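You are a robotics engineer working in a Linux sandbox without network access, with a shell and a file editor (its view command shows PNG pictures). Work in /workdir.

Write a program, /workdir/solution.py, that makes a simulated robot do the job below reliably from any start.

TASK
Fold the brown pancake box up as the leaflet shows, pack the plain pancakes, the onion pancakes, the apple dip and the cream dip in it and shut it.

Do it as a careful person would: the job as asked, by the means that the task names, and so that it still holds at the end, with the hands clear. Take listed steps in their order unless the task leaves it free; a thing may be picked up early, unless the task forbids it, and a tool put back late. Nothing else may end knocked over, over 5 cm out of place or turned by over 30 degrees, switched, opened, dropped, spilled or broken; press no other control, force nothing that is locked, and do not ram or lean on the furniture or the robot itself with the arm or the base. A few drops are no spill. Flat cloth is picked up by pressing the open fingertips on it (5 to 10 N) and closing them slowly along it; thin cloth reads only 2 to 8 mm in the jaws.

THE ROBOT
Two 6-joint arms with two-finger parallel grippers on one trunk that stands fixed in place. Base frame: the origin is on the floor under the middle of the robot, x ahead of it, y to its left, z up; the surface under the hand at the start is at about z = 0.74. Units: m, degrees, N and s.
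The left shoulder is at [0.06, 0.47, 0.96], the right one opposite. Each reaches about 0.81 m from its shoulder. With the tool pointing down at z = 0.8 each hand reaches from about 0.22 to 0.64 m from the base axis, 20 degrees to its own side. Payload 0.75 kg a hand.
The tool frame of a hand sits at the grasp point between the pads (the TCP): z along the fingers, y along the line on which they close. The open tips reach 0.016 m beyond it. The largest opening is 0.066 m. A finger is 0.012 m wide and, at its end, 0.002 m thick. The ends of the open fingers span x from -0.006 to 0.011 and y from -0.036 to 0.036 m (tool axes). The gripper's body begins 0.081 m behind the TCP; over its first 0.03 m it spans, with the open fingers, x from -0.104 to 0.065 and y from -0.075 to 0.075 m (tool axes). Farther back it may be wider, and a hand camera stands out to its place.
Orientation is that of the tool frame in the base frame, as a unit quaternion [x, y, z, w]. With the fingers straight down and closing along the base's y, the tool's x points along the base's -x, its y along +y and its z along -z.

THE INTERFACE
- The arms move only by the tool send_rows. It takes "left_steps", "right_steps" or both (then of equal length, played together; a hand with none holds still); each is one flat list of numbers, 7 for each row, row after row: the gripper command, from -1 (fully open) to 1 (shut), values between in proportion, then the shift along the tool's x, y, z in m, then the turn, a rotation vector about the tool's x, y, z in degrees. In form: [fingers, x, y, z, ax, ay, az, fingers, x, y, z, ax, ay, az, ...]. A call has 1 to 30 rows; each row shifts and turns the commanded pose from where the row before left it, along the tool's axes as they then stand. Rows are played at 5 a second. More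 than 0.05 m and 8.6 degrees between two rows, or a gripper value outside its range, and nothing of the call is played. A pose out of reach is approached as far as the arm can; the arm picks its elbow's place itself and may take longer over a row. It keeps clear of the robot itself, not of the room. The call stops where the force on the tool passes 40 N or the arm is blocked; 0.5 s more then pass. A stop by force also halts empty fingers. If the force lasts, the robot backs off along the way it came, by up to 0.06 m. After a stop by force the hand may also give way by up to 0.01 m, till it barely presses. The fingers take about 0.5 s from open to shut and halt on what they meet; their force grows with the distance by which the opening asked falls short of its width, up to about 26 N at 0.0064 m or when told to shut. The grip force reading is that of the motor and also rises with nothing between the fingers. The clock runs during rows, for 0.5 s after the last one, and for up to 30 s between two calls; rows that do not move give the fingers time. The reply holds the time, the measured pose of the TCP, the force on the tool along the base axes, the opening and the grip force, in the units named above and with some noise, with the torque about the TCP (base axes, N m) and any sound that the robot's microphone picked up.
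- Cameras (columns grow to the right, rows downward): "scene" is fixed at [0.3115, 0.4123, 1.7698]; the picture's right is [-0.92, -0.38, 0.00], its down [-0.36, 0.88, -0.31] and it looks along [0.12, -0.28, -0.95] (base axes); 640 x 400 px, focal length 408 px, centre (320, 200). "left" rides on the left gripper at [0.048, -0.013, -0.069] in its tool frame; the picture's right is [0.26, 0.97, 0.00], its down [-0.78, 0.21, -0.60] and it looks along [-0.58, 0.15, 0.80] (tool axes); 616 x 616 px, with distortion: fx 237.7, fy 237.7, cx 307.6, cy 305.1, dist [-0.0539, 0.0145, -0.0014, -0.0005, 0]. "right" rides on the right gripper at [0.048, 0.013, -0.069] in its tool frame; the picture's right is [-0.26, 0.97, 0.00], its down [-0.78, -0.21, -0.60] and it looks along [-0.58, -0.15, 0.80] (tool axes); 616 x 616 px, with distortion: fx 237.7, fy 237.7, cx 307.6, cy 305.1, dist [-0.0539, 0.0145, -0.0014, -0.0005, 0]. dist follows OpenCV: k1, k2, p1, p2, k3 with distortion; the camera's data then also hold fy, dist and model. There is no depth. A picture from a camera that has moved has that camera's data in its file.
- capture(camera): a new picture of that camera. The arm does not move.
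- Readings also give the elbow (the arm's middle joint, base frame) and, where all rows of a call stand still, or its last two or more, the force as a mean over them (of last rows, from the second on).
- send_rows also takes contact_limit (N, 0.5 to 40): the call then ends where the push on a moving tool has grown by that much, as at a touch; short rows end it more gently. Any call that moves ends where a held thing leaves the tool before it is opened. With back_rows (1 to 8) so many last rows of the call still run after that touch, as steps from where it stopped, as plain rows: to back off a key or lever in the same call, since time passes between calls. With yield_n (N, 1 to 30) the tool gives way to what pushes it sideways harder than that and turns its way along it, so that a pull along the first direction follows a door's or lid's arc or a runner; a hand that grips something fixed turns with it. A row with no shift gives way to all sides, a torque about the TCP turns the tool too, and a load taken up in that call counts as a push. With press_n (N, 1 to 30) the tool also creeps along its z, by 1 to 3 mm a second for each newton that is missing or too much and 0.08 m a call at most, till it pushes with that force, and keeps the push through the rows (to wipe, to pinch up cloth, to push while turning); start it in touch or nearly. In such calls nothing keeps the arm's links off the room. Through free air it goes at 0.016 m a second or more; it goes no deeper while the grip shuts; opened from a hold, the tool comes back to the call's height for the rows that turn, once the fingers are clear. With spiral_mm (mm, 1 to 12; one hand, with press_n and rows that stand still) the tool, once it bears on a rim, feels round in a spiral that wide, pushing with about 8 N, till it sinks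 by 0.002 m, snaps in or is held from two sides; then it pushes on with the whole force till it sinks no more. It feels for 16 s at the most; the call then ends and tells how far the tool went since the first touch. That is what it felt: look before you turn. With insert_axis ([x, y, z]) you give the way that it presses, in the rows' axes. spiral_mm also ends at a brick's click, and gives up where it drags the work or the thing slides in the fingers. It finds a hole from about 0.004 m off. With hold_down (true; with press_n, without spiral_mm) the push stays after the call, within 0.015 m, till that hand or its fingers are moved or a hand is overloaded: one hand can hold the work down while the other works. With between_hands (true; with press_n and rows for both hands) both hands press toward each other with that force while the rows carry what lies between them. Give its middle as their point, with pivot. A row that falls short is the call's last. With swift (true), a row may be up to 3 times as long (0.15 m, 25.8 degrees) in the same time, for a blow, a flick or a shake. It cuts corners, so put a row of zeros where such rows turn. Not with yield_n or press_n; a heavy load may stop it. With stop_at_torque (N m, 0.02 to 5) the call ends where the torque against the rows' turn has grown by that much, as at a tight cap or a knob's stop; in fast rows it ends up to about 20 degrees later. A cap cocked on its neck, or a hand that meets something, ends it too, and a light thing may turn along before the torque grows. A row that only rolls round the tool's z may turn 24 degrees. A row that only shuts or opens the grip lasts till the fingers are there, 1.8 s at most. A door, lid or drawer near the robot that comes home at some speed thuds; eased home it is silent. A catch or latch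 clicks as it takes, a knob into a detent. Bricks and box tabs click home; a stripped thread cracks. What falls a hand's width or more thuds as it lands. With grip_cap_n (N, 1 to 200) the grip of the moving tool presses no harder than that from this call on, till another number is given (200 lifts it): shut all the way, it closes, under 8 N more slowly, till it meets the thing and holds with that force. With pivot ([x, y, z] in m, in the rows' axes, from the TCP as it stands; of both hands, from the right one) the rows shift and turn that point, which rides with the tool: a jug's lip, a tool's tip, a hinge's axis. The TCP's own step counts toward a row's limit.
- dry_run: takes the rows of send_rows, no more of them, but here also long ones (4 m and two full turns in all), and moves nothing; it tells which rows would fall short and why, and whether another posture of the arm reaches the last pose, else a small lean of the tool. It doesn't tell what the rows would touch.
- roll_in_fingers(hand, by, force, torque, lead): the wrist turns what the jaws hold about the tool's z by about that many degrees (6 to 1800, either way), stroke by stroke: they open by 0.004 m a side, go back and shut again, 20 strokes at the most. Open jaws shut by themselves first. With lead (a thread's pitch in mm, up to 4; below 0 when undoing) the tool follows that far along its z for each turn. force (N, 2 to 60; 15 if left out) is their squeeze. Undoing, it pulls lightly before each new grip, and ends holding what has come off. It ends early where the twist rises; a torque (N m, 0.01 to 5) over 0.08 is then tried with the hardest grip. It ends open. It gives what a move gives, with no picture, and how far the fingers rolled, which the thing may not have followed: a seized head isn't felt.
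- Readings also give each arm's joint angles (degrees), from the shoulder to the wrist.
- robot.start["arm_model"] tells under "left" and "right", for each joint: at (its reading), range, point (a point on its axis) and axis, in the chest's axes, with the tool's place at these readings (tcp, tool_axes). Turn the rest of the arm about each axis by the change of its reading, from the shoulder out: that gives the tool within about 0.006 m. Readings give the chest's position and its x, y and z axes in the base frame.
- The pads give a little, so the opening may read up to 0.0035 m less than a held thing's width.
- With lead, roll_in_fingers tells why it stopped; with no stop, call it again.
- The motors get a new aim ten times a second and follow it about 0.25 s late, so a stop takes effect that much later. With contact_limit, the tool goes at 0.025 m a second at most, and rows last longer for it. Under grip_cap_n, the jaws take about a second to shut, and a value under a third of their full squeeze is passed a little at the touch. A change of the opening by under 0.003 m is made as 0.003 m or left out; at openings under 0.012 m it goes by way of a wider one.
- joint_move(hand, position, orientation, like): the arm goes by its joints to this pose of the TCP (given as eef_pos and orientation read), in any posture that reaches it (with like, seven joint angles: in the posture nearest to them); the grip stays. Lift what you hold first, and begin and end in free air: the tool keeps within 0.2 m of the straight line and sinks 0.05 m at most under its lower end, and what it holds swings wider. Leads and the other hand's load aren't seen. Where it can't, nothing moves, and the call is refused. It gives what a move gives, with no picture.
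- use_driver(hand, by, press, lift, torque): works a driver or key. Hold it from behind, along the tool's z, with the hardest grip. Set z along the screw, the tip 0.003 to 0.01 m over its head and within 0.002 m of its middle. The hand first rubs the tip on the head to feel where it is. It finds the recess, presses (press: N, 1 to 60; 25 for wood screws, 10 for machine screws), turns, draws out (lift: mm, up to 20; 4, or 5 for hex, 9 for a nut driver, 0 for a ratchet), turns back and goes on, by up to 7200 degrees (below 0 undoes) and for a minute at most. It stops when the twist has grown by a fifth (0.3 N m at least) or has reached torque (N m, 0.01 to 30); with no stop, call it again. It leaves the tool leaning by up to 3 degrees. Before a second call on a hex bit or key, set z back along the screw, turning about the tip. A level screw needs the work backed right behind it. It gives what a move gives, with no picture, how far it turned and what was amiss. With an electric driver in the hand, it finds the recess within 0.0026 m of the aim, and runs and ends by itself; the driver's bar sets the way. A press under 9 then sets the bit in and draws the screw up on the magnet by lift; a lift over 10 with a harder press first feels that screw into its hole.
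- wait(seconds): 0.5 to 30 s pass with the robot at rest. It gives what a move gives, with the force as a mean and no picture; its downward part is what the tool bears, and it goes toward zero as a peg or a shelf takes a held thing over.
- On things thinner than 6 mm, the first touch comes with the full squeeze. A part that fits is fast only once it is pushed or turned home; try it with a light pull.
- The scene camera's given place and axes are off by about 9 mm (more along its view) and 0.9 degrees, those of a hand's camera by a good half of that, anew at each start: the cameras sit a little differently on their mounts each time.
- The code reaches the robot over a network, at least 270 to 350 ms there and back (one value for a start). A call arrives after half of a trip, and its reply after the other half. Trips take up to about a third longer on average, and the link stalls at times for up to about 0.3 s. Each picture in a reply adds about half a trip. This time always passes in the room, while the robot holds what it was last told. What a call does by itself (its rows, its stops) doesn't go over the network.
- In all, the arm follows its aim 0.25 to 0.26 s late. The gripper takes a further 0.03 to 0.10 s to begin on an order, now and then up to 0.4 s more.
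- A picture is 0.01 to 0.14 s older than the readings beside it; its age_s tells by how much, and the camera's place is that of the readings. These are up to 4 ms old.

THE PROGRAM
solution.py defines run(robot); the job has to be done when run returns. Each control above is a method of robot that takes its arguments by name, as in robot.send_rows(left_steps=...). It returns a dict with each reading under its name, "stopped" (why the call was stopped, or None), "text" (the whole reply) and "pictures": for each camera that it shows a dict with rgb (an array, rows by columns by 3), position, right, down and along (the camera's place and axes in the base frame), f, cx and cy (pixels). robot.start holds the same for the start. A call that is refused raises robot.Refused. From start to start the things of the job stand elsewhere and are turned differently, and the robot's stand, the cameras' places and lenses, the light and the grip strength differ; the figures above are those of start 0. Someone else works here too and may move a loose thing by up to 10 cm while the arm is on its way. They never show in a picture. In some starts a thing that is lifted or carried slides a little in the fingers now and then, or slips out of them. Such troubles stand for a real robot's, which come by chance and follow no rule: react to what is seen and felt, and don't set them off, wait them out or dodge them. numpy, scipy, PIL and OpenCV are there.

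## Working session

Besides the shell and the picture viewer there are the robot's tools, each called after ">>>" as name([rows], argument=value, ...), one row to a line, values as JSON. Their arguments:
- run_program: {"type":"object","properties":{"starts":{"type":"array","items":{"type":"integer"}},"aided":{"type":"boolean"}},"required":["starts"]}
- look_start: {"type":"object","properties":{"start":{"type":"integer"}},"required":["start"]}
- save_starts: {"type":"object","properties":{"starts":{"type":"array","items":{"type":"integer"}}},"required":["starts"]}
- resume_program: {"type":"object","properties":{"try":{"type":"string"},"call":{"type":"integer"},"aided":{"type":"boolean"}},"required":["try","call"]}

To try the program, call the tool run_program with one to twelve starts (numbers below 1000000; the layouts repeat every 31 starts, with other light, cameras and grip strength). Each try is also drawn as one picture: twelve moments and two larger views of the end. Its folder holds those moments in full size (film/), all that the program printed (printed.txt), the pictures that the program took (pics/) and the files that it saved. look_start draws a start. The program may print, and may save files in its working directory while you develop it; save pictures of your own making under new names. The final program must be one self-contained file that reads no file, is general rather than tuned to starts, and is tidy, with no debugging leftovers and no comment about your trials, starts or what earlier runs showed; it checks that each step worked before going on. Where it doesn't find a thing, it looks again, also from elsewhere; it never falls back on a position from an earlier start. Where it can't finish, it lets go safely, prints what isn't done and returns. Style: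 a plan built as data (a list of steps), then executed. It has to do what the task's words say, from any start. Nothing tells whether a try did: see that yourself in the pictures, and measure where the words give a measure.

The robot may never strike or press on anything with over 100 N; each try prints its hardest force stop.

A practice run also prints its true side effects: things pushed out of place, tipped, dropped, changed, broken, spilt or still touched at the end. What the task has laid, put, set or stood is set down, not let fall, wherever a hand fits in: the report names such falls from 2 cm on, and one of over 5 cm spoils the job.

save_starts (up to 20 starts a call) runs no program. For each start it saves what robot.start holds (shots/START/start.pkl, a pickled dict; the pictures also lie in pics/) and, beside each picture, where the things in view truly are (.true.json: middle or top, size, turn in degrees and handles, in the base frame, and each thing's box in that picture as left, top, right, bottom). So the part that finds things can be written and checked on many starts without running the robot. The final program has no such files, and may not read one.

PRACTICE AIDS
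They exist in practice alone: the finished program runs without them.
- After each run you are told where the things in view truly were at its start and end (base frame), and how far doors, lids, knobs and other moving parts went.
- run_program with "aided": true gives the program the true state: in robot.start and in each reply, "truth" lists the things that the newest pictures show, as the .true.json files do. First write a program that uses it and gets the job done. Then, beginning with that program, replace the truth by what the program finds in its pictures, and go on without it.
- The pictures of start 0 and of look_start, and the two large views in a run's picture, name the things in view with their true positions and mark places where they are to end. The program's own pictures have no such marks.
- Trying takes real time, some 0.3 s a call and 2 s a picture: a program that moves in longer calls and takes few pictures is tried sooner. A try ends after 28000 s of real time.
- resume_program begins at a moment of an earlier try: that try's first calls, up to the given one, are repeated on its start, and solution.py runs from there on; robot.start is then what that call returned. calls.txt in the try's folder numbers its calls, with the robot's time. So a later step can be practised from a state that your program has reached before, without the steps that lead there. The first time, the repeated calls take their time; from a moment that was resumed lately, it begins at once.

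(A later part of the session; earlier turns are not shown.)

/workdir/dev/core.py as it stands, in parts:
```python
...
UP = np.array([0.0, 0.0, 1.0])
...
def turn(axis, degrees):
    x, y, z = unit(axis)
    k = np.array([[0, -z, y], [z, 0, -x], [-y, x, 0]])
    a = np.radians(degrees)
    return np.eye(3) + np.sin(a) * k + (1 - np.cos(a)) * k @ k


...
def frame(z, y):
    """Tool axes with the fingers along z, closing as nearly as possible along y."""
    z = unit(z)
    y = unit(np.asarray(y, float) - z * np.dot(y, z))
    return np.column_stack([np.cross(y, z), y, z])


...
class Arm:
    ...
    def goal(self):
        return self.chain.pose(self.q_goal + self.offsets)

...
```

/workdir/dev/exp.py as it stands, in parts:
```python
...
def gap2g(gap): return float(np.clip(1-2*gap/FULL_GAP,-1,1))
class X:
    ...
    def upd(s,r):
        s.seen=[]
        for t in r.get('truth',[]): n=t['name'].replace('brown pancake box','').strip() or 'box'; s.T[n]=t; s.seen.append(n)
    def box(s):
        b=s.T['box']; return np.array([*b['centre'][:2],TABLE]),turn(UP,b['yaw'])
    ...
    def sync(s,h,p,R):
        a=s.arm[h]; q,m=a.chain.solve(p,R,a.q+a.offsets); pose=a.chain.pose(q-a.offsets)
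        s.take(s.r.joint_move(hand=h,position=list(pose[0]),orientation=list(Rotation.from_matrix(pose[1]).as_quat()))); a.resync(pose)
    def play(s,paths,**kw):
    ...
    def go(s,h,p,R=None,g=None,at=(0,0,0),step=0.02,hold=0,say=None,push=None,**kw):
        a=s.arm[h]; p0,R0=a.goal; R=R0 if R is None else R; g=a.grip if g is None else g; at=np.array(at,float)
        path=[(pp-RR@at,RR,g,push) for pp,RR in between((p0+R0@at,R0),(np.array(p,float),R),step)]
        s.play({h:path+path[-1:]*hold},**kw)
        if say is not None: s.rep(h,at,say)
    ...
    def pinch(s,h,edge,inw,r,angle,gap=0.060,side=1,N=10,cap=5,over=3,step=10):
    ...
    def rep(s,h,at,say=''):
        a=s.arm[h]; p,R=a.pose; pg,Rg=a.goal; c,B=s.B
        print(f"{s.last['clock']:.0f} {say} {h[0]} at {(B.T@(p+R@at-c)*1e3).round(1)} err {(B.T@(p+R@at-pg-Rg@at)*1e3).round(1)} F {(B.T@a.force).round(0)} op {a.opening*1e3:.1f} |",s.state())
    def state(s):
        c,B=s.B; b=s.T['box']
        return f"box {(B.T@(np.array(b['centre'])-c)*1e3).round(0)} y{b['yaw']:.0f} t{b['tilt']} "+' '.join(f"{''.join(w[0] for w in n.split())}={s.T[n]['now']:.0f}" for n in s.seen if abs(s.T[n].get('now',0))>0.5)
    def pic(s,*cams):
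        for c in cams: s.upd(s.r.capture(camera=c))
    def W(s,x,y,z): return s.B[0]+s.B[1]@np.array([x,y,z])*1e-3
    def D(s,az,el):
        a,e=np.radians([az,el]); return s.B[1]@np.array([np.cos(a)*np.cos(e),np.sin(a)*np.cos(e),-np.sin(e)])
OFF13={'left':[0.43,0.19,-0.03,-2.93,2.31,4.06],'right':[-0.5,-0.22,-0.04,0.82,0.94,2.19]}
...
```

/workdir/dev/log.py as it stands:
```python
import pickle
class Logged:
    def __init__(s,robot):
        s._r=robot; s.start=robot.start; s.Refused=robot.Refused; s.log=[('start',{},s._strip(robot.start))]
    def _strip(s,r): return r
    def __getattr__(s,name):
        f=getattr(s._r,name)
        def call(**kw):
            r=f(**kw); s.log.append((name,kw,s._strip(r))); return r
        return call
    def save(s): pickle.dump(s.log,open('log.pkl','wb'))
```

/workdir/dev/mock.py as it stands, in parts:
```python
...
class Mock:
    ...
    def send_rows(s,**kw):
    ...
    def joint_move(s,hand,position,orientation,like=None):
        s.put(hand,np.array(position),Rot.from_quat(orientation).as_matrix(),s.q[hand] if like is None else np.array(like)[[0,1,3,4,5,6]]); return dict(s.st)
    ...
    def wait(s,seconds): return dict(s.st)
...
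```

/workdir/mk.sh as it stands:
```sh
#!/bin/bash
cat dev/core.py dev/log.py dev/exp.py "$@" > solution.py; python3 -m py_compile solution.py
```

>>> run_program(starts=[13], aided=true)

```text
start 13: the program ran to its end; ended at 43 s after 19 calls; force stops 0; side effects: none; picture: runs/018_start13/film.png
truly, at the start (base frame, m): brown pancake box middle [0.341, 0.166, 0.741], turned -86.0 degrees; plain pancakes middle [0.478, -0.209, 0.757], turned 86.0 degrees; brown pancake box inside top [0.345, 0.166, 0.743], turned -86.0 degrees; onion pancakes middle [0.578, -0.133, 0.757], turned 86.0 degrees; apple dip middle [0.483, -0.127, 0.757], turned 86.0 degrees; cream dip middle [0.573, -0.215, 0.757], turned 86.0 degrees; brown pancake box right front ear middle [0.251, 0.028, 0.741], turned to -0.0 degrees (shut 90.0, open 0.0); brown pancake box front wall middle [0.241, 0.159, 0.741], turned to 0.0 degrees (shut 90.0, open 0.0); brown pancake box right outer wall middle [0.35, 0.031, 0.741], turned to 0.0 degrees (shut 90.0, open 0.0); brown pancake box right wall top middle [0.352, -0.004, 0.741], turned to 0.0 degrees (shut 90.0, open 0.0); small red tray middle [0.528, -0.171, 0.746], turned 86.0 degrees; brown pancake box right inner wall middle [0.355, -0.038, 0.741], turned to 0.0 degrees (shut 90.0, open 0.0); brown pancake box right back ear middle [0.449, 0.042, 0.741], turned to 0.0 degrees (shut 90.0, open 0.0); brown pancake box back wall middle [0.441, 0.172, 0.741], turned to -0.0 degrees (shut 90.0, open 0.0); brown pancake box left front ear middle [0.233, 0.29, 0.741], turned to -0.0 degrees (shut 90.0, open 0.0); brown pancake box left outer wall middle [0.332, 0.3, 0.741], turned to 0.0 degrees (shut 90.0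, open 0.0)
truly, at the end (base frame, m): brown pancake box middle [0.34, 0.159, 0.742], turned -86.0 degrees; plain pancakes middle [0.478, -0.209, 0.757], turned 86.0 degrees; onion pancakes middle [0.578, -0.133, 0.757], turned 86.0 degrees; apple dip middle [0.483, -0.127, 0.757], turned 86.0 degrees; cream dip middle [0.573, -0.215, 0.757], turned 86.0 degrees; brown pancake box left back ear middle [0.43, 0.295, 0.753], turned to 21.4 degrees (shut 90.0, open 0.0); brown pancake box back wall middle [0.441, 0.166, 0.742], turned to -0.0 degrees (shut 90.0, open 0.0); brown pancake box left lid wing middle [0.533, 0.288, 0.742], turned to 0.0 degrees (shut 90.0, open 0.0); brown pancake box left outer wall middle [0.331, 0.294, 0.742], turned to 0.0 degrees (shut 90.0, open 0.0); brown pancake box left wall top middle [0.329, 0.329, 0.742], turned to -0.0 degrees (shut 90.0, open 0.0); brown pancake box lid middle [0.539, 0.173, 0.741], turned to 0.0 degrees (shut 90.0, open 0.0); brown pancake box left inner wall middle [0.326, 0.363, 0.742], turned to -0.0 degrees (shut 90.0, open 0.0); brown pancake box tuck flap middle [0.634, 0.18, 0.741], turned to -0.0 degrees (shut 90.0, open 0.0); brown pancake box right back ear middle [0.448, 0.035, 0.742], turned to 0.0 degrees (shut 90.0, open 0.0); brown pancake box front wall middle [0.24, 0.152, 0.742], turned to 0.0 degrees (shut 90.0, open 0.0); brown pancake box right lid wing middle [0.549, 0.058, 0.742], turned to 0.0 degrees (shut 90.0, open 0.0)
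truly, parts that move: brown pancake box right front ear turns from 90 (shut) to 0 (open) degrees: -0 at the start, -0 to -0 on the way, -0 at the end; brown pancake box front wall turns from 90 (shut) to 0 (open) degrees: 0 at the start, 0 to 0 on the way, 0 at the end; brown pancake box right outer wall turns from 90 (shut) to 0 (open) degrees: 0 at the start, 0 to 0 on the way, 0 at the end; brown pancake box right wall top turns from 90 (shut) to 0 (open) degrees: 0 at the start, 0 to 0 on the way, 0 at the end; brown pancake box right inner wall turns from 90 (shut) to 0 (open) degrees: 0 at the start, 0 to 0 on the way, 0 at the end; brown pancake box right back ear turns from 90 (shut) to 0 (open) degrees: 0 at the start, 0 to 0 on the way, 0 at the end; brown pancake box back wall turns from 90 (shut) to 0 (open) degrees: -0 at the start, -0 to -0 on the way, -0 at the end; brown pancake box left front ear turns from 90 (shut) to 0 (open) degrees: -0 at the start, -0 to -0 on the way, 0 at the end
8 down l at [-171.8   92.2    0.1] err [1.2 0.2 0.1] F [-2. -5.  4.] op 60.1 | box [0. 0. 1.] y-86 t0 
10 in l at [-164.1   91.7   -0.1] err [-0.1 -0.3 -0.1] F [-4. -7.  4.] op 60.1 | box [ 5. -1.  2.] y-86 t0 
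12 pressed l at [-164.    90.8   -1.1] err [ 0.  -1.2 -1.1] F [ 2.  5. 10.] op 60.2 | box [ 6. -1.  2.] y-86 t0 
19 closed l at [-163.5   90.4   -1. ] err [ 0.5 -1.6 -1. ] F [ 0. -0.  9.] op 58.4 | box [ 6. -1.  2.] y-86 t0 
21 arc 10 l at [-162.9   90.4   10.3] err [ 0.4 -1.6 -1.1] F [-5. -6. 10.] op 58.4 | box [ 6. -1.  2.] y-86 t0 lbe=10
22 arc 20 l at [-160.1   90.3   21.3] err [ 0.5 -1.7 -1. ] F [-5. -5. 10.] op 58.4 | box [ 6. -1.  2.] y-86 t0 lbe=20
24 arc 30 l at [-155.8   90.6   31.3] err [ 0.2 -1.4 -1.4] F [-6. -8. 13.] op 58.2 | box [ 6. -1.  2.] y-86 t0 lbe=30
26 arc 40 l at [-149.3   90.5   40.8] err [ 0.4 -1.5 -1.3] F [-7. -8. 14.] op 58.2 | box [ 6. -1.  2.] y-86 t0 lbe=40
27 arc 50 l at [-141.4   90.5   48.9] err [ 0.6 -1.5 -1.4] F [-7. -7. 12.] op 58.2 | box [ 6. -1.  2.] y-86 t0 lbe=50
29 open l at [-139.8   90.8   49.7] err [ 2.2 -1.2 -0.6] F [-3. -2. -1.] op 65.9 | box [ 7. -1.  2.] y-86 t0 lbe=21
32 off l at [-88.   93.5  68.9] err [-0.2 -1.  -0.9] F [ 1.  1. -8.] op 65.9 | box [ 7. -1.  2.] y-86 t0 lbe=21
box [ 7. -1.  2.] y-86 t0 lbe=21
```

```bash
cd /workdir
cat > dev/e8.py <<'E'
def main(robot):
    x=X(robot,OFF13); x.B=x.box(); a=x.arm['left']
    x.sync('left',x.W(-50,50,200),frame(-UP,[0,1,0]))
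    x.pinch('left',x.W(-167,92,0),x.D(0,0),0.065,50,side=-1,step=50)
    x.B=x.box(); c=x.W(-102,92,1.5); inw=x.D(0,0); ax=np.cross(inw,UP)
    def P(t,r,push=None,g=1):
        T=turn(ax,-t); return (c-T@inw*r,T@frame(inw,-UP),g,push)
    x.go('left',x.W(-130,92,90),P(90,0)[1],g=gap2g(0.04))
    x.go('left',*P(35,0.11)[:2]); x.pic('left')
    x.go('left',*P(35,0.058)[:2],step=0.008,say='around')
    x.play({'left':[P(35,0.058)]*4}); x.rep('left',np.zeros(3),'gripped')
    t=35
    for top in (70,90,110,130,148):
        x.play({'left':[P(u,0.058,-UP*4) for u in np.linspace(t,top,int((top-t)/4)+2)[1:]]}); x.rep('left',np.zeros(3),f'at {top}')
        t=max(35,top*0.65)
        x.play({'left':[P(u,0.058,-UP*2) for u in np.linspace(top,t,int((top-t)/4)+2)[1:]]+[P(t,0.058,None,-1)]*4}); x.rep('left',np.zeros(3),f'free')
        if top==110: x.upd(robot.wait(seconds=20)); print(x.state()); x.pic('left')
        if top<140: x.play({'left':[P(t,0.058)]*4})
    x.go('left',*P(t,0.11)[:2],say='off'); x.pic('left','scene')
E
./mk.sh dev/e8.py && python3 dev/mock.py 13 | tail -3
```

```text
71 free l at [-95.4  93.6  63.6] err [0.3 1.6 4.5] F [0. 1. 0.] op 66.0 | box [0. 0. 1.] y-86 t0 
73 off l at [-87.6  92.9 117. ] err [2.5 0.9 6.2] F [0. 1. 0.] op 66.0 | box [0. 0. 1.] y-86 t0 
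calls 29 clock 72.60000000000001
```

>>> run_program(starts=[13], aided=true)

```text
start 13: the program ran to its end; ended at 106 s after 37 calls; force stops 0; side effects: none; picture: runs/019_start13/film.png
truly, at the start (base frame, m): brown pancake box middle [0.341, 0.166, 0.741], turned -86.0 degrees; plain pancakes middle [0.478, -0.209, 0.757], turned 86.0 degrees; brown pancake box inside top [0.345, 0.166, 0.743], turned -86.0 degrees; onion pancakes middle [0.578, -0.133, 0.757], turned 86.0 degrees; apple dip middle [0.483, -0.127, 0.757], turned 86.0 degrees; cream dip middle [0.573, -0.215, 0.757], turned 86.0 degrees; brown pancake box right front ear middle [0.251, 0.028, 0.741], turned to -0.0 degrees (shut 90.0, open 0.0); brown pancake box front wall middle [0.241, 0.159, 0.741], turned to 0.0 degrees (shut 90.0, open 0.0); brown pancake box right outer wall middle [0.35, 0.031, 0.741], turned to 0.0 degrees (shut 90.0, open 0.0); brown pancake box right wall top middle [0.352, -0.004, 0.741], turned to 0.0 degrees (shut 90.0, open 0.0); small red tray middle [0.528, -0.171, 0.746], turned 86.0 degrees; brown pancake box right inner wall middle [0.355, -0.038, 0.741], turned to 0.0 degrees (shut 90.0, open 0.0); brown pancake box right back ear middle [0.449, 0.042, 0.741], turned to 0.0 degrees (shut 90.0, open 0.0); brown pancake box back wall middle [0.441, 0.172, 0.741], turned to -0.0 degrees (shut 90.0, open 0.0); brown pancake box left front ear middle [0.233, 0.29, 0.741], turned to -0.0 degrees (shut 90.0, open 0.0); brown pancake box left outer wall middle [0.332, 0.3, 0.741], turned to 0.0 degrees (shut 90.0, open 0.0)
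truly, at the end (base frame, m): brown pancake box middle [0.337, 0.161, 0.742], turned -87.0 degrees; plain pancakes middle [0.478, -0.209, 0.757], turned 86.0 degrees; brown pancake box inside top [0.341, 0.161, 0.743], turned -87.0 degrees; onion pancakes middle [0.578, -0.133, 0.757], turned 86.0 degrees; apple dip middle [0.483, -0.127, 0.757], turned 86.0 degrees; cream dip middle [0.573, -0.215, 0.757], turned 86.0 degrees; brown pancake box left back ear middle [0.431, 0.272, 0.772], turned to 78.3 degrees (shut 90.0, open 0.0); brown pancake box back wall middle [0.437, 0.166, 0.742], turned to -0.1 degrees (shut 90.0, open 0.0); brown pancake box left lid wing middle [0.532, 0.286, 0.742], turned to 0.1 degrees (shut 90.0, open 0.0); brown pancake box left outer wall middle [0.33, 0.295, 0.742], turned to 0.0 degrees (shut 90.0, open 0.0); brown pancake box left wall top middle [0.328, 0.33, 0.742], turned to -0.0 degrees (shut 90.0, open 0.0); brown pancake box lid middle [0.536, 0.171, 0.742], turned to 0.1 degrees (shut 90.0, open 0.0); brown pancake box left inner wall middle [0.326, 0.364, 0.742], turned to -0.0 degrees (shut 90.0, open 0.0); brown pancake box left front ear middle [0.231, 0.286, 0.742], turned to 0.0 degrees (shut 90.0, open 0.0); brown pancake box tuck flap middle [0.631, 0.176, 0.742], turned to -0.0 degrees (shut 90.0, open 0.0); brown pancake box right back ear middle [0.443, 0.035, 0.742], turned to 0.3 degrees (shut 90.0, open 0.0)
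truly, parts that move: brown pancake box right front ear turns from 90 (shut) to 0 (open) degrees: -0 at the start, -0 to -0 on the way, -0 at the end; brown pancake box front wall turns from 90 (shut) to 0 (open) degrees: 0 at the start, 0 to 0 on the way, 0 at the end; brown pancake box right outer wall turns from 90 (shut) to 0 (open) degrees: 0 at the start, 0 to 0 on the way, 0 at the end; brown pancake box right wall top turns from 90 (shut) to 0 (open) degrees: 0 at the start, 0 to 0 on the way, 0 at the end; brown pancake box right inner wall turns from 90 (shut) to 0 (open) degrees: 0 at the start, 0 to 0 on the way, 0 at the end; brown pancake box right back ear turns from 90 (shut) to 0 (open) degrees: 0 at the start, 0 to 0.3 on the way, 0.3 at the end; brown pancake box back wall turns from 90 (shut) to 0 (open) degrees: -0 at the start, -0.1 to 0.1 on the way, -0.1 at the end; brown pancake box left front ear turns from 90 (shut) to 0 (open) degrees: -0 at the start, -0 to -0 on the way, 0 at the end
8 down l at [-172.6   91.8   -0.2] err [ 0.4 -0.2 -0.2] F [-3. -7.  5.] op 60.1 | box [0. 0. 1.] y-86 t0 
10 in l at [-164.3   91.4   -0.2] err [-0.3 -0.6 -0.2] F [-4. -7.  4.] op 60.1 | box [ 4. -1.  2.] y-86 t0 
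12 pressed l at [-164.4   90.2   -0.9] err [-0.4 -1.8 -0.9] F [ 2.  4. 11.] op 60.2 | box [ 6. -1.  2.] y-86 t0 
19 closed l at [-163.9   90.1   -1.1] err [ 0.1 -1.9 -1.1] F [ 2.  3. 12.] op 58.4 | box [ 6. -1.  2.] y-86 t0 
24 arc 50 l at [-141.7   90.    48.9] err [ 0.2 -2.  -1.4] F [-7. -8. 11.] op 58.2 | box [ 6. -1.  2.] y-86 t0 lbe=50
26 open l at [-141.8   90.4   49.6] err [ 0.2 -1.6 -0.7] F [-2. -1. -3.] op 65.7 | box [ 6. -1.  2.] y-86 t0 lbe=21
28 off l at [-89.3  94.4  69.6] err [-1.5 -0.1 -0.1] F [ 1.  1. -7.] op 65.9 | box [ 6. -1.  2.] y-86 t0 lbe=21
36 around l at [-149.    91.8   36.5] err [ 0.5 -0.2  1.7] F [-1. -6.  5.] op 40.0 | box [0. 0. 2.] y-86 t0 lbe=21
38 gripped l at [-149.    92.    35.9] err [ 0.5 -0.   1.2] F [-1. -4.  6.] op 2.1 | box [ 3. -0.  2.] y-86 t0 lbe=35
41 at 70 l at [-121.6   91.6   55.6] err [ 0.3 -0.4 -0.4] F [-1. -2. -2.] op 2.1 | box [ 3. -2.  2.] y-87 t0 lbe=69
44 free l at [-143.6   91.9   45.7] err [-0.9 -0.1  2.8] F [ 1.  1. -2.] op 65.9 | box [-0. -2.  2.] y-87 t0 lbe=33
49 at 90 l at [-98.5  92.4  62.4] err [3.4 0.4 2.9] F [-5. -8. 11.] op 2.0 | box [ 3. -2.  2.] y-88 t0 lbe=90
52 free l at [-131.2   93.8   54.6] err [1.1 1.8 3.7] F [ 2.  4. -0.] op 65.9 | box [ 2. -3.  2.] y-88 t0 lbe=44
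58 at 110 l at [-74.9  91.9  60.5] err [ 7.3 -0.1  4.5] F [-2. -6. 11.] op 2.0 | box [ 5. -3.  2.] y-88 t0 lbe=110
62 free l at [-121.    95.4   60.5] err [-0.6  3.4  4. ] F [ 2.  6. -1.] op 65.9 | box [ 5. -3.  2.] y-88 t0 lbe=55
box [ 5. -3.  2.] y-88 t0 lbe=55
89 at 130 l at [-59.3  91.2  49.2] err [ 5.4 -0.8  3.3] F [-6. -6.  9.] op 2.2 | box [-0. -4.  2.] y-87 t0 lbe=132
93 free l at [-107.4   93.5   60.8] err [0.2 1.5 1.6] F [ 5.  9. -4.] op 65.9 | box [ 1. -3.  2.] y-87 t0 lbe=67
99 at 148 l at [-53.2  91.7  30.7] err [-0.4 -0.3 -1.5] F [-12.  -9.   7.] op 2.1 | box [-1. -3.  2.] y-87 t0 lbe=149
103 free l at [-95.9  94.   58.1] err [-0.2  2.  -1.1] F [ 5.  8. -6.] op 65.9 | box [-1. -3.  2.] y-87 t0 lbe=78
104 off l at [-89.3  92.2 111.8] err [0.9 0.2 0.9] F [ 1.  1. -7.] op 65.9 | box [-1. -3.  2.] y-87 t0 lbe=78
```

```bash
cd /workdir
python3 - <<'E'
import pickle,numpy as np
np.set_printoptions(precision=4,suppress=True,linewidth=200)
for n in (13,2):
  st=pickle.load(open(f'shots/{n}/start.pkl','rb'))
  for h in ('left','right'):
    m=st['arm_model'][h]
    if n==13:
      for k in m: print(h,k,np.array(m[k]).tolist())
E
```

```text
left at [60.8, 17.82, 0.01, 66.49, 0.02, 96.64, 60.53]
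left range [[-175.0, 175.0], [-104.0, 70.0], [0.0, 0.0], [2.0, 178.0], [-175.0, 175.0], [-105.0, 126.0], [-175.0, 175.0]]
left point [[0.06, 0.47, -0.048], [0.06, 0.47, 0.0], [0.06, 0.47, 0.0], [0.1324, 0.3404, 0.2674], [0.2295, 0.1667, 0.2872], [0.2781, 0.0798, 0.2971], [0.2772, 0.0813, 0.1924]]
left axis [[0.0, 0.0, -1.0], [0.8729, 0.4879, 0.0], [0.0, 0.0, 0.0], [0.8729, 0.4879, 0.0], [-0.4855, 0.8686, -0.0992], [0.8729, 0.4878, -0.0004], [0.0085, -0.0143, 0.9999]]
left slides [False, False, False, False, False, False, False]
left tcp [0.2765, 0.0827, 0.0974]
left tool_axes [[-1.0, 0.0039, 0.0077], [0.004, 0.9999, 0.0142], [-0.0077, 0.0143, -0.9999]]
right at [41.2, 9.33, 0.0, 81.17, 0.02, 90.38, 40.99]
right range [[-175.0, 175.0], [-104.0, 70.0], [0.0, 0.0], [2.0, 178.0], [-175.0, 175.0], [-105.0, 126.0], [-175.0, 175.0]]
right point [[0.06, -0.47, -0.0481], [0.06, -0.47, 0.0], [0.06, -0.47, 0.0], [0.1408, -0.3993, 0.2864], [0.2913, -0.2675, 0.2846], [0.3665, -0.2017, 0.2837], [0.3653, -0.2027, 0.179]]
right axis [[0.0, 0.0, 1.0], [-0.6587, 0.7524, 0.0], [0.0, 0.0, 0.0], [-0.6587, 0.7524, 0.0], [0.7524, 0.6587, -0.0088], [-0.6587, 0.7524, 0.0004], [-0.0118, -0.0098, -0.9999]]
right slides [False, False, False, False, False, False, False]
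right tcp [0.3642, -0.2036, 0.084]
right tool_axes [[-0.9999, -0.0028, 0.011], [-0.0029, 0.9999, -0.0098], [-0.011, -0.0098, -0.9999]]
```

```bash
mkdir -p /workdir/src /workdir/dev/old && cd /workdir && cp dev/core.py dev/exp.py dev/old/ && cat > src/a_base.py <<'E'
import numpy as np
import cv2
from scipy.ndimage import map_coordinates
from scipy.optimize import least_squares
from scipy.spatial.transform import Rotation

MM = 0.001
TABLE = 0.740
UP = np.array([0.0, 0.0, 1.0])
HANDS = ("left", "right")


class Trouble(Exception):
    """A step could not be done."""


# ---------------------------------------------------------------- geometry

def unit(v):
    v = np.asarray(v, float)
    return v / np.linalg.norm(v)


def cos(degrees):
    return np.cos(np.radians(degrees))


def sin(degrees):
    return np.sin(np.radians(degrees))


def turn(axis, degrees):
    x, y, z = unit(axis)
    k = np.array([[0, -z, y], [z, 0, -x], [-y, x, 0]])
    return np.eye(3) + sin(degrees) * k + (1 - cos(degrees)) * k @ k


def rotvec(R):
    return Rotation.from_matrix(R).as_rotvec(degrees=True)


def from_rotvec(v):
    return Rotation.from_rotvec(v, degrees=True).as_matrix()


def orthonormal(M):
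    u, _, v = np.linalg.svd(M)
    return u @ v


def frame(z, y):
    """Tool axes with the fingers along z, closing as nearly as possible along y."""
    z = unit(z)
    y = unit(np.asarray(y, float) - z * np.dot(y, z))
    return np.column_stack([np.cross(y, z), y, z])


def heading(azimuth, dip=0.0):
    return np.array([cos(azimuth) * cos(dip), sin(azimuth) * cos(dip), -sin(dip)])


def pointing(azimuth, dip, roll=0.0, lean=0.0):
    """Tool axes for fingers pointing this way. Unrolled, they close in the upright plane, the +y finger on top;
    lean swings them about the line on which they close."""
    return frame(heading(azimuth, dip), heading(azimuth, dip - 90)) @ turn([0, 1, 0], lean) @ turn(UP, roll)


def sweep(first, last, step):
    """Values from first to last, both included, no more than step apart."""
    return np.linspace(first, last, int(np.ceil(abs(last - first) / step)) + 1)


def ramp(x, xs, ys):
    return float(np.interp(x, xs, ys))


E
cat > src/b_arm.py <<'E'
# ---------------------------------------------------------------- the arms

MOVING_JOINTS = [0, 1, 3, 4, 5, 6]
JOINT_GIVE = np.array([0.7, 0.21, 0.15, 1.0, 0.35, 0.8])  # degrees per N m
FULL_GAP = 66.0
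TIP = np.array([2.5, 0.0, 16.0]) * MM


def fingertip(side, gap):
    """The end of the +y (1) or -y (-1) finger's pad, in tool axes."""
    return TIP + [0, side * gap / 2 * MM, 0]


class Pose:
    """A wanted state of a hand: its point 'at' (tool axes) lies at 'place'; gap in mm, push in N."""

    def __init__(self, place, axes, gap, at=TIP, push=(0, 0, 0)):
        self.place, self.axes, self.gap = np.array(place, float), axes, gap
        self.at, self.push = np.array(at, float), np.array(push, float)

    @property
    def tcp(self):
        return self.place - self.axes @ self.at

    def but(self, shift=0.0, **changes):
        values = {**vars(self), **changes}
        values["place"] = values["place"] + shift
        return Pose(**values)

    def swung(self, centre, R):
        return self.but(place=centre + R @ (self.place - centre), axes=R @ self.axes)

    def backed(self, mm):
        return self.but(shift=-self.axes[:, 2] * mm * MM, push=(0, 0, 0))

    def toward(self, other, step, degrees=6.0):
        """Poses on the straight way to another, this one left out."""
        start = self.tcp + self.axes @ other.at
        swing = rotvec(other.axes @ self.axes.T)
        n = max(1, int(np.ceil(max(np.linalg.norm(other.place - start) / (step * MM), np.linalg.norm(swing) / degrees,
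                                   np.linalg.norm(other.push - self.push) / 5) - 1e-6)))
        return [Pose(start + (other.place - start) * k, from_rotvec(swing * k) @ self.axes,
                     self.gap + (other.gap - self.gap) * k, other.at, self.push + (other.push - self.push) * k)
                for k in np.arange(1, n + 1) / n]


class Chain:
    """Kinematics of one arm."""

    def __init__(self, model, chest):
        self.at = np.array(model["at"])[MOVING_JOINTS]
        self.points = np.array(model["point"])[MOVING_JOINTS] + chest
        self.axes = np.array([unit(a) for a in np.array(model["axis"])[MOVING_JOINTS]])
        self.limits = np.array(model["range"])[MOVING_JOINTS]
        self.tcp = np.array(model["tcp"]) + chest
        self.tool = orthonormal(np.array(model["tool_axes"]).T)

    def links(self, q):
        """The TCP's place and axes, and each joint's place and axis."""
        R, t = np.eye(3), np.zeros(3)
        points, axes = np.zeros((6, 3)), np.zeros((6, 3))
        for i in range(6):
            points[i], axes[i] = R @ self.points[i] + t, R @ self.axes[i]
            R = R @ turn(self.axes[i], q[i] - self.at[i])
            t = points[i] - R @ self.points[i]
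        return R @ self.tcp + t, R @ self.tool, points, axes

    def pose(self, q):
        return self.links(q)[:2]

    def solve(self, p, R, q):
        """Joint angles for a pose, starting from q, and by how much they miss it."""
        q = np.array(q, float)
        for _ in range(40):
            here, axes_now, points, axes = self.links(q)
            miss = np.r_[p - here, 0.2 * np.radians(rotvec(R @ axes_now.T))]
            if np.linalg.norm(miss) < 1e-5:
                break
            J = np.hstack([np.cross(axes, here - points), 0.2 * axes]).T
            step = np.degrees(np.linalg.solve(J.T @ J + 1e-6 * np.eye(6), J.T @ miss))
            q = np.clip(q + step * min(1, 20 / np.abs(step).max()), *self.limits.T)
        return q, np.linalg.norm(miss)

    def posture(self, p, R, bend=1):
        """Joint angles for a pose with the wrist bent down (1) or up (-1), and by how much they miss it."""
        wrist = p + R @ self.tool.T @ (self.points[4] - self.tcp)
        q = np.array([0.0, 10, 90, 0, 0, 0])
        for _ in range(30):
            _, flat, points, axes = self.links(q)
            J = np.cross(axes[:3], points[4] - points[:3]).T
            step = np.degrees(np.linalg.solve(J.T @ J + 1e-5 * np.eye(3), J.T @ (wrist - points[4])))
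            if np.abs(step).max() < 0.05:
                break
            q[:3] = np.clip(q[:3] + step * min(1, 25 / np.abs(step).max()), *self.limits[:3].T)
        basis = orthonormal(np.column_stack([axes[3], axes[4], np.cross(axes[3], axes[4])]))
        a, b, c = Rotation.from_matrix(basis.T @ R @ flat.T @ basis).as_euler("XYX", degrees=True)
        if bend < 0:
            a, b, c = a + 180, -b, c + 180
        q[3:] = (np.array([a, b, c * np.sign(axes[5] @ axes[3])]) + 180) % 360 - 180
        return self.solve(p, R, np.clip(q, *self.limits.T))

    def give(self, q, force):
        """By how much the joints' aims have to lead for the fingertips to push with this force."""
        p, R, points, axes = self.links(q)
        return (np.cross(p + R @ TIP - points, force) * axes).sum(1) * JOINT_GIVE

    def play(self, q):
        """Where each joint's aim has to lie for it to stand at q: middle and half width of its friction band."""
        p, R, points, axes = self.links(q)
        load = np.zeros(6)
        masses = [(6, p + R @ [-0.01, 0, -0.11], 0.9), (4, points[3], 0.7), (2, (points[1] + 2 * points[2]) / 3, 0.8)]
        for n, place, kg in masses:
            load[:n] += (np.cross(place - points[:n], -9.81 * kg * UP) * axes[:n]).sum(1)
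        sag = np.array([0, -0.166, 0.109, 0, 0.024, 0]) + np.array([0, -0.119, -0.152, -0.436, -0.182, 0]) * load
        band = np.array([0.147, 0.141, 0.28, 0.14, 0.19, 0.13]) + np.array([0, 0.075, 0, 0, 0, 0]) * np.abs(load)
        return sag, band


class Arm:
    """One arm: moves through wanted true poses, allowing for joint offsets, sag and friction."""

    def __init__(self, robot, name):
        self.robot, self.name = robot, name
        self.chain = Chain(robot.start["arm_model"][name], np.array(robot.start["chest position"]))
        self.offsets = np.zeros(6)
        self.read(robot.start)
        self.settle(FULL_GAP)

    def read(self, reply):
        n = self.name
        self.reply = reply
        self.read_pose = (np.array(reply[n + "_eef_pos"]), Rotation.from_quat(reply[n + "_orientation"]).as_matrix())
        self.q = self.chain.solve(*self.read_pose, np.array(reply[n + "_joint angles"])[MOVING_JOINTS])[0]
        self.force = np.array(reply[n + "_force"])
        self.opening = reply[n + "_opening"] / MM

    def settle(self, gap, aim=None):
        """Take the arm's present place as its goal."""
        self.aim = aim or self.read_pose
        self.q_goal, self.drift, self.lead = self.q.copy(), np.zeros(6), np.zeros(6)
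        self.goal = Pose(*self.pose, gap, at=np.zeros(3))

    @property
    def pose(self):
        return self.chain.pose(self.q + self.offsets)

    def point(self, at=TIP):
        p, R = self.pose
        return p + R @ at

    @property
    def miss(self):
        """From the goal to where the hand has got to."""
        return self.point(self.goal.at) - self.goal.place

    def joints(self, pose, near):
        q, miss = self.chain.solve(pose.tcp, pose.axes, near + self.offsets)
        if miss > 0.002:
            raise Trouble(f"the {self.name} arm does not reach {np.round(pose.place, 3)}")
        return q - self.offsets

    def row(self, pose, q):
        lead = self.chain.give(q, pose.push)
        self.drift = np.clip(self.drift + (q + lead - self.q_goal - self.lead) / 0.12, -1, 1)
        sag, band = self.chain.play(q)
        p, R = self.chain.pose(q + lead + sag + band * self.drift)
        old_p, old_R = self.aim
        self.aim, self.q_goal, self.lead, self.goal = (p, R), q, lead, pose
        return [np.clip(1 - 2 * pose.gap / FULL_GAP, -1, 1), *(old_R.T @ (p - old_p)), *rotvec(old_R.T @ R)]

    def play(self, track, **options):
        """Play pairs of a pose and its joint angles, a row each."""
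        for i in range(0, len(track), 30):
            steps = [float(x) for pose, q in track[i:i + 30] for x in self.row(pose, q)]
            self.read(self.robot.send_rows(**{self.name + "_steps": steps}, **options))
            if self.reply["stopped"] or "out of reach" in self.reply["text"]:
                self.settle(self.goal.gap)
                raise Trouble(f"the {self.name} arm was held up: {self.reply['stopped'] or 'out of reach'}")

    def move(self, *poses, step=20.0, rest=0, **options):
        """Go through poses on straight lines, by step mm a row at most."""
        track = [(self.goal, self.q_goal)]
        for key in poses:
            for pose in track[-1][0].toward(key, step):
                last, q = track[-1]
                parts = np.abs(self.joints(pose, q) - q).max() / 12
                for part in last.toward(pose, step, 6.0 / parts) if parts > 1 else [pose]:
                    track.append((part, self.joints(part, track[-1][1])))
        self.play(track[1:] + track[-1:] * rest, **options)

    def travel(self, *poses, bend=1):
        """Go through poses in free air, joint by joint."""
        track = [(self.goal, self.q_goal)]
        for key in poses:
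            q, miss = self.chain.posture(key.tcp, key.axes, bend)
            if miss > 0.002:
                raise Trouble(f"the {self.name} arm does not reach {np.round(key.place, 3)}")
            start, way = track[-1][1], q - self.offsets - track[-1][1]
            places, turns = zip(*(self.chain.pose(start + way * k) for k in np.linspace(0, 1, 13)))
            pace = max(max(np.linalg.norm(a - b) / 0.04 for a, b in zip(places, places[1:])),
                       max(np.linalg.norm(rotvec(a @ b.T)) / 7 for a, b in zip(turns, turns[1:])))
            n = int(np.ceil(max(12 * pace, np.abs(way).max() / 14, 1)))
            for k in np.arange(1, n) / n:
                track.append((Pose(*self.chain.pose(start + way * k + self.offsets), key.gap, np.zeros(3)),
                              start + way * k))
            track.append((key, start + way))
        self.play(track[1:])

    def grip(self, gap, rows=3, cap=200):
        self.play([(self.goal.but(gap=gap), self.q_goal)] * rows, grip_cap_n=cap)

    def anchor(self, pose):
        """Go to a pose by the robot's own joint move, after which its aim is known exactly."""
        q = self.chain.posture(pose.tcp, pose.axes)[0] - self.offsets
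        p, R = self.chain.pose(q)
        self.read(self.robot.joint_move(hand=self.name, position=list(p), like=list(np.insert(q, 2, 0)),
                                        orientation=list(Rotation.from_matrix(R).as_quat())))
        self.settle(self.goal.gap, (p, R))


E
cat > src/c_box.py <<'E'
# ---------------------------------------------------------------- the box

# Box axes: x along the long side, y toward the lid, z up; mm, from the middle of the floor, on the table.
CARD = 3.0
WALL_CREASE, EAR_CREASE, SIDE_CREASE, RIM_CREASE, INNER_CREASE = 69.0, 100.0, 103.3, 166.3, 173.2
LID_CREASE, WING_CREASE, TUCK_CREASE = 131.7, 92.5, 266.3
WALL_EDGE, EAR_EDGE, INNER_EDGE, WING_EDGE, TUCK_EDGE = 131.0, 165.0, 235.5, 147.0, 323.5
SIDES = {"left": -1, "right": 1}


def both_sides(half):
    return half + [(-x, y) for x, y in reversed(half)]


def blank_panels():
    """Each panel's parent, the way from its crease to its far edge, its crease's distance and its flat outline."""
    panels = {
        "floor": (None, None, 0, both_sides([(SIDE_CREASE, -69), (SIDE_CREASE, 69)])),
        "front wall": ("floor", (0, -1), WALL_CREASE,
                       both_sides([(0, -121), (7, -124), (10, -131), (100, -131), (100, -69)])),
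        "back wall": ("floor", (0, 1), WALL_CREASE, both_sides([(100, 69), (100, LID_CREASE)])),
        "lid": ("back wall", (0, 1), LID_CREASE, both_sides([(92.5, LID_CREASE), (92.5, TUCK_CREASE)])),
        "tuck": ("lid", (0, 1), TUCK_CREASE, both_sides([(88, TUCK_CREASE), (88, 305), (83, 318), (70, TUCK_EDGE)])),
    }
    ear = [(100, 71), (161, 71), (165, 75), (165, 115), (143, 126.5), (100, 131)]
    for side, s in SIDES.items():
        for name, parent, crease, outline in [
            ("front ear", "front wall", EAR_CREASE, [(x, -y) for x, y in ear]),
            ("back ear", "back wall", EAR_CREASE, ear),
            ("outer", "floor", SIDE_CREASE, [(103.3, -69), (166.3, -69), (166.3, 69), (103.3, 69)]),
            ("rim", side + " outer", RIM_CREASE, [(166.3, -64), (173.2, -64), (173.2, 64), (166.3, 64)]),
            ("inner", side + " rim", INNER_CREASE, [(173.2, -63.5), (235.5, -63.5), (235.5, 63.5), (173.2, 63.5)]),
            ("wing", "lid", WING_CREASE, [(92.5, 132), (115, 142), (135, 165), (147, 191), (147, 242), (92.5, 261)]),
        ]:
            panels[f"{side} {name}"] = (parent, (s, 0), crease, [(s * x, y) for x, y in outline])
    return panels


PANELS = blank_panels()


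class Box:
    """Where the box stands and how far each panel is folded."""

    def __init__(self, x, y, yaw, folds=None):
        self.x, self.y, self.yaw = x, y, yaw
        self.folds = dict(folds or dict.fromkeys(PANELS, 0.0))

    def but(self, folds=(), **changes):
        return Box(**{**vars(self), **changes, "folds": {**self.folds, **dict(folds)}})

    @property
    def axes(self):
        return turn(UP, self.yaw)

    def at(self, x, y, z=0.0):
        return np.array([self.x, self.y, TABLE]) + self.axes @ [x, y, z] * MM

    def local(self, point):
        return (np.asarray(point) - self.at(0, 0)) @ self.axes / MM

    def pointing(self, *angles, **more):
        return self.axes @ pointing(*angles, **more)

    def placing(self, name):
        """The turn and shift that take a panel's flat coordinates, in m, to the base frame."""
        parent, outward, crease, _ = PANELS[name]
        if parent is None:
            return self.axes, self.at(0, 0)
        R, t = self.placing(parent)
        hinge = np.array([*np.multiply(outward, crease), CARD / 2]) * MM
        fold = turn(np.cross([*outward, 0], UP), self.folds[name])
        return R @ fold, t + R @ (hinge - fold @ hinge)

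    def on(self, name, x, y, z=CARD / 2):
        R, t = self.placing(name)
        return R @ [x, y, z] * MM + t

    def outline(self, name, z=CARD / 2):
        R, t = self.placing(name)
        flat = np.array(PANELS[name][3], float)
        return np.c_[flat, np.full(len(flat), z)] * MM @ R.T + t


E
cat > dev/geom.py <<'E'
# offline clearance checks (exec after the sources)
def hand_cloud(name,gap):
    P=[];tag=[]
    for s in (-1,1):
        for z in np.r_[np.arange(16,-50,-4.),-50,-65,-80]:
            k=min(1,(16-z)/66); x0,x1=-2.5-26.5*k,7.5+21.5*k; yi=gap/2+4*k; yo=gap/2+1.5+25.5*k
            for x in np.linspace(x0,x1,3+int(k*4)):
                for y in (yi,yo): P.append((x,s*y,z)); tag.append('tip' if z>-25 else 'finger')
    def block(x,y,z,t):
        for a in sweep(*x,13):
            for b in sweep(*y,13):
                for c in sweep(*z,14): P.append((a,b,c)); tag.append(t)
    block((-25,25),(-75,75),(-108,-81),'rail'); cy=-13 if name=='left' else 13
    block((40,65),(cy-15,cy+15),(-95,-68),'cam'); block((-104,-60),(-25,25),(-150,-100),'d405'); block((-30,30),(-30,30),(-215,-120),'body')
    return np.array(P)*MM,np.array(tag)
_cl={}
def arm_cloud(chain,name,q,gap):
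    k=(name,round(gap/2)*2)
    if k not in _cl: _cl[k]=hand_cloud(name,k[1])
    P,tag=_cl[k]; p,R,pts,ax=chain.links(q); W=P@R.T+p
    u=ax[4]; v=np.cross(ax[3],u)
    F=np.array([pts[4]+(pts[2]-pts[4])*t+0.03*(a*u+b*v) for t in np.linspace(0,1,14) for a,b in ((1,0),(-1,0),(0,1),(0,-1))])
    return np.vstack([W,F]),np.r_[tag,['forearm']*len(F)]
def panel_dist(box,name,W):
    R,t=box.placing(name); L=(W-t)@R/MM; poly=np.array(PANELS[name][3],float); a=poly; b=np.roll(poly,-1,0); e=b-a
    ok=(e**2).sum(1)>1e-9; a,b,e=a[ok],b[ok],e[ok]
    d=L[:,None,:2]-a; tt=np.clip((d*e).sum(2)/(e**2).sum(1),0,1); dist=np.linalg.norm(d-tt[...,None]*e,axis=2).min(1)
    y=L[:,None,1]; cr=((a[:,1]>y)!=(b[:,1]>y))&(L[:,None,0]<a[:,0]+(y-a[:,1])*e[:,0]/np.where(e[:,1]==0,1e-9,e[:,1]))
    dist[cr.sum(1)%2==1]=0
    return np.hypot(dist,np.maximum(np.abs(L[:,2]-1.5)-1.5,0))
def clear(chain,name,q,gap,box,skip=()):
    W,tag=arm_cloud(chain,name,q,gap); out={}
    for n in PANELS:
        d=panel_dist(box,n,W); d[(tag=='tip')&(n in skip)]=999; i=d.argmin(); out[n]=(d[i],tag[i])
    z=np.where(tag=='tip',9,W[:,2]); i=z.argmin(); out['table']=((z[i]-TABLE)/MM,tag[i])
    g=np.maximum(W[:,0]-0.177,W[:,2]-0.85); i=g.argmin(); out['guard']=(g[i]/MM,tag[i])
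    e=np.where(W[:,1]<0.48,0.62+(W[:,2]-TABLE)*0.35-W[:,0],9); i=e.argmin(); out['easel']=(e[i]/MM,tag[i])
    return out
def show(chain,name,poses,boxes,bend=1,skip=(),lim=12,labels=None,quiet=False):
    q=None; worst=999; lines=[]; Q=[]
    for i,(p,b) in enumerate(zip(poses,boxes)):
        q,m=chain.posture(p.tcp,p.axes,bend) if q is None else chain.solve(p.tcp,p.axes,q); Q.append(q)
        c=clear(chain,name,q,p.gap,b,skip) if not quiet else {}
        lines.append(f"{labels[i] if labels is not None else i:>5.0f} q {q.round(0).astype(int)} {'MISS %.3f'%m if m>.002 else ''} "+' '.join(f'{k}:{v[0]:.0f}({v[1]})' for k,v in c.items() if v[0]<lim))
        if m>.002: worst=-99
    Q=np.array(Q); margin=min(worst,(Q-chain.limits[:,0]).min(),(chain.limits[:,1]-Q).min(),np.abs(Q[:,4]).min(),Q[:,2].min()-20)
    if not quiet: print('\n'.join(lines))
    return margin
E
cat > dev/design.py <<'E'
import glob,pickle,warnings
warnings.filterwarnings('ignore')
for f in sorted(glob.glob('/workdir/src/[a-c]_*.py')): exec(open(f).read())
exec(open('/workdir/dev/geom.py').read())
np.set_printoptions(precision=3,suppress=True,linewidth=200)
st=pickle.load(open('/workdir/shots/13/start.pkl','rb'))
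CH={h:Chain(st['arm_model'][h],np.array(st['chest position'])) for h in HANDS}
E
cat > /tmp/d1.py <<'E'
exec(open('/workdir/dev/design.py').read())
B=Box(0.32,0.30,-90)
def pinch(B,roll,lean,ts):
    P=[];Bs=[]
    for t in ts:
        s=-1 if roll==0 else 1
        p0=Pose(B.at(-125,128,0),B.pointing(-90,87,roll,lean),58,fingertip(s,58))
        P.append(p0.swung(B.at(0,69,1.5),turn(B.axes[:,0],t))); Bs.append(B.but({'back wall':t}))
    return P,Bs
ts=np.arange(0,61,10)
for roll in (0,180):
  for lean in (-30,-15,0,15,30):
    print(roll,lean,[round(show(CH['left'],'left',*pinch(Box(x,0.3,yaw),roll,lean,ts),quiet=True)) for x,yaw in ((.3,-90),(.34,-90),(.3,-75),(.34,-75))])
show(CH['left'],'left',*pinch(B,0,0,ts),labels=ts,skip=['left back ear'])
show(CH['left'],'left',*pinch(B,180,0,ts),labels=ts,skip=['left back ear'])
E
python3 /tmp/d1.py
```

```text
0 -30 [-99, -99, -99, -99]
0 -15 [-99, -99, -99, -99]
0 0 [-99, 5, -99, -99]
0 15 [15, 16, -99, -99]
0 30 [26, 33, 15, 21]
180 -30 [34, 32, 34, 33]
180 -15 [24, 24, 26, 30]
180 0 [9, 5, 10, 13]
180 15 [-99, -99, -99, -99]
180 30 [-99, -99, -99, -99]
    0 q [  7  28 115   1  40  96]  left outer:0(tip) left wing:10(tip)
   10 q [  7  23 124  -2  26  99]  left outer:0(tip) left wing:10(tip)
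   20 q [  8  20 132 -12  11 110]  left outer:0(tip) left wing:10(tip)
   30 q [  9  18 140  41  -6  57]  left outer:0(tip) left wing:10(tip)
   40 q [ 11  19 147  16 -23  83]  left outer:0(tip) left wing:10(tip)
   50 q [ 13  24 152  13 -43  89]  left outer:0(tip) left wing:10(tip)
   60 q [ 15  32 156  13 -65  92]  floor:8(tip) left outer:0(tip) left wing:10(tip) table:12(finger)
    0 q [  7  28 115   1  40 -83]  left outer:0(tip) left wing:10(tip)
   10 q [  8  23 124  -2  26 -80]  left outer:0(tip) left wing:10(tip)
   20 q [  9  20 132 -14  12 -68]  left outer:0(tip) left wing:10(tip)
   30 q [  11   18  140 -134    7   53]  left outer:0(tip) left wing:10(tip)
   40 q [  12   19  147 -161   23   82]  left outer:0(tip) left wing:10(tip)
   50 q [  14   24  152 -165   43   88]  floor:11(tip) left outer:0(tip) left wing:10(tip)
   60 q [  16   32  156 -165   64   92]  floor:7(tip) left outer:0(tip) left wing:10(tip) table:12(finger)
```

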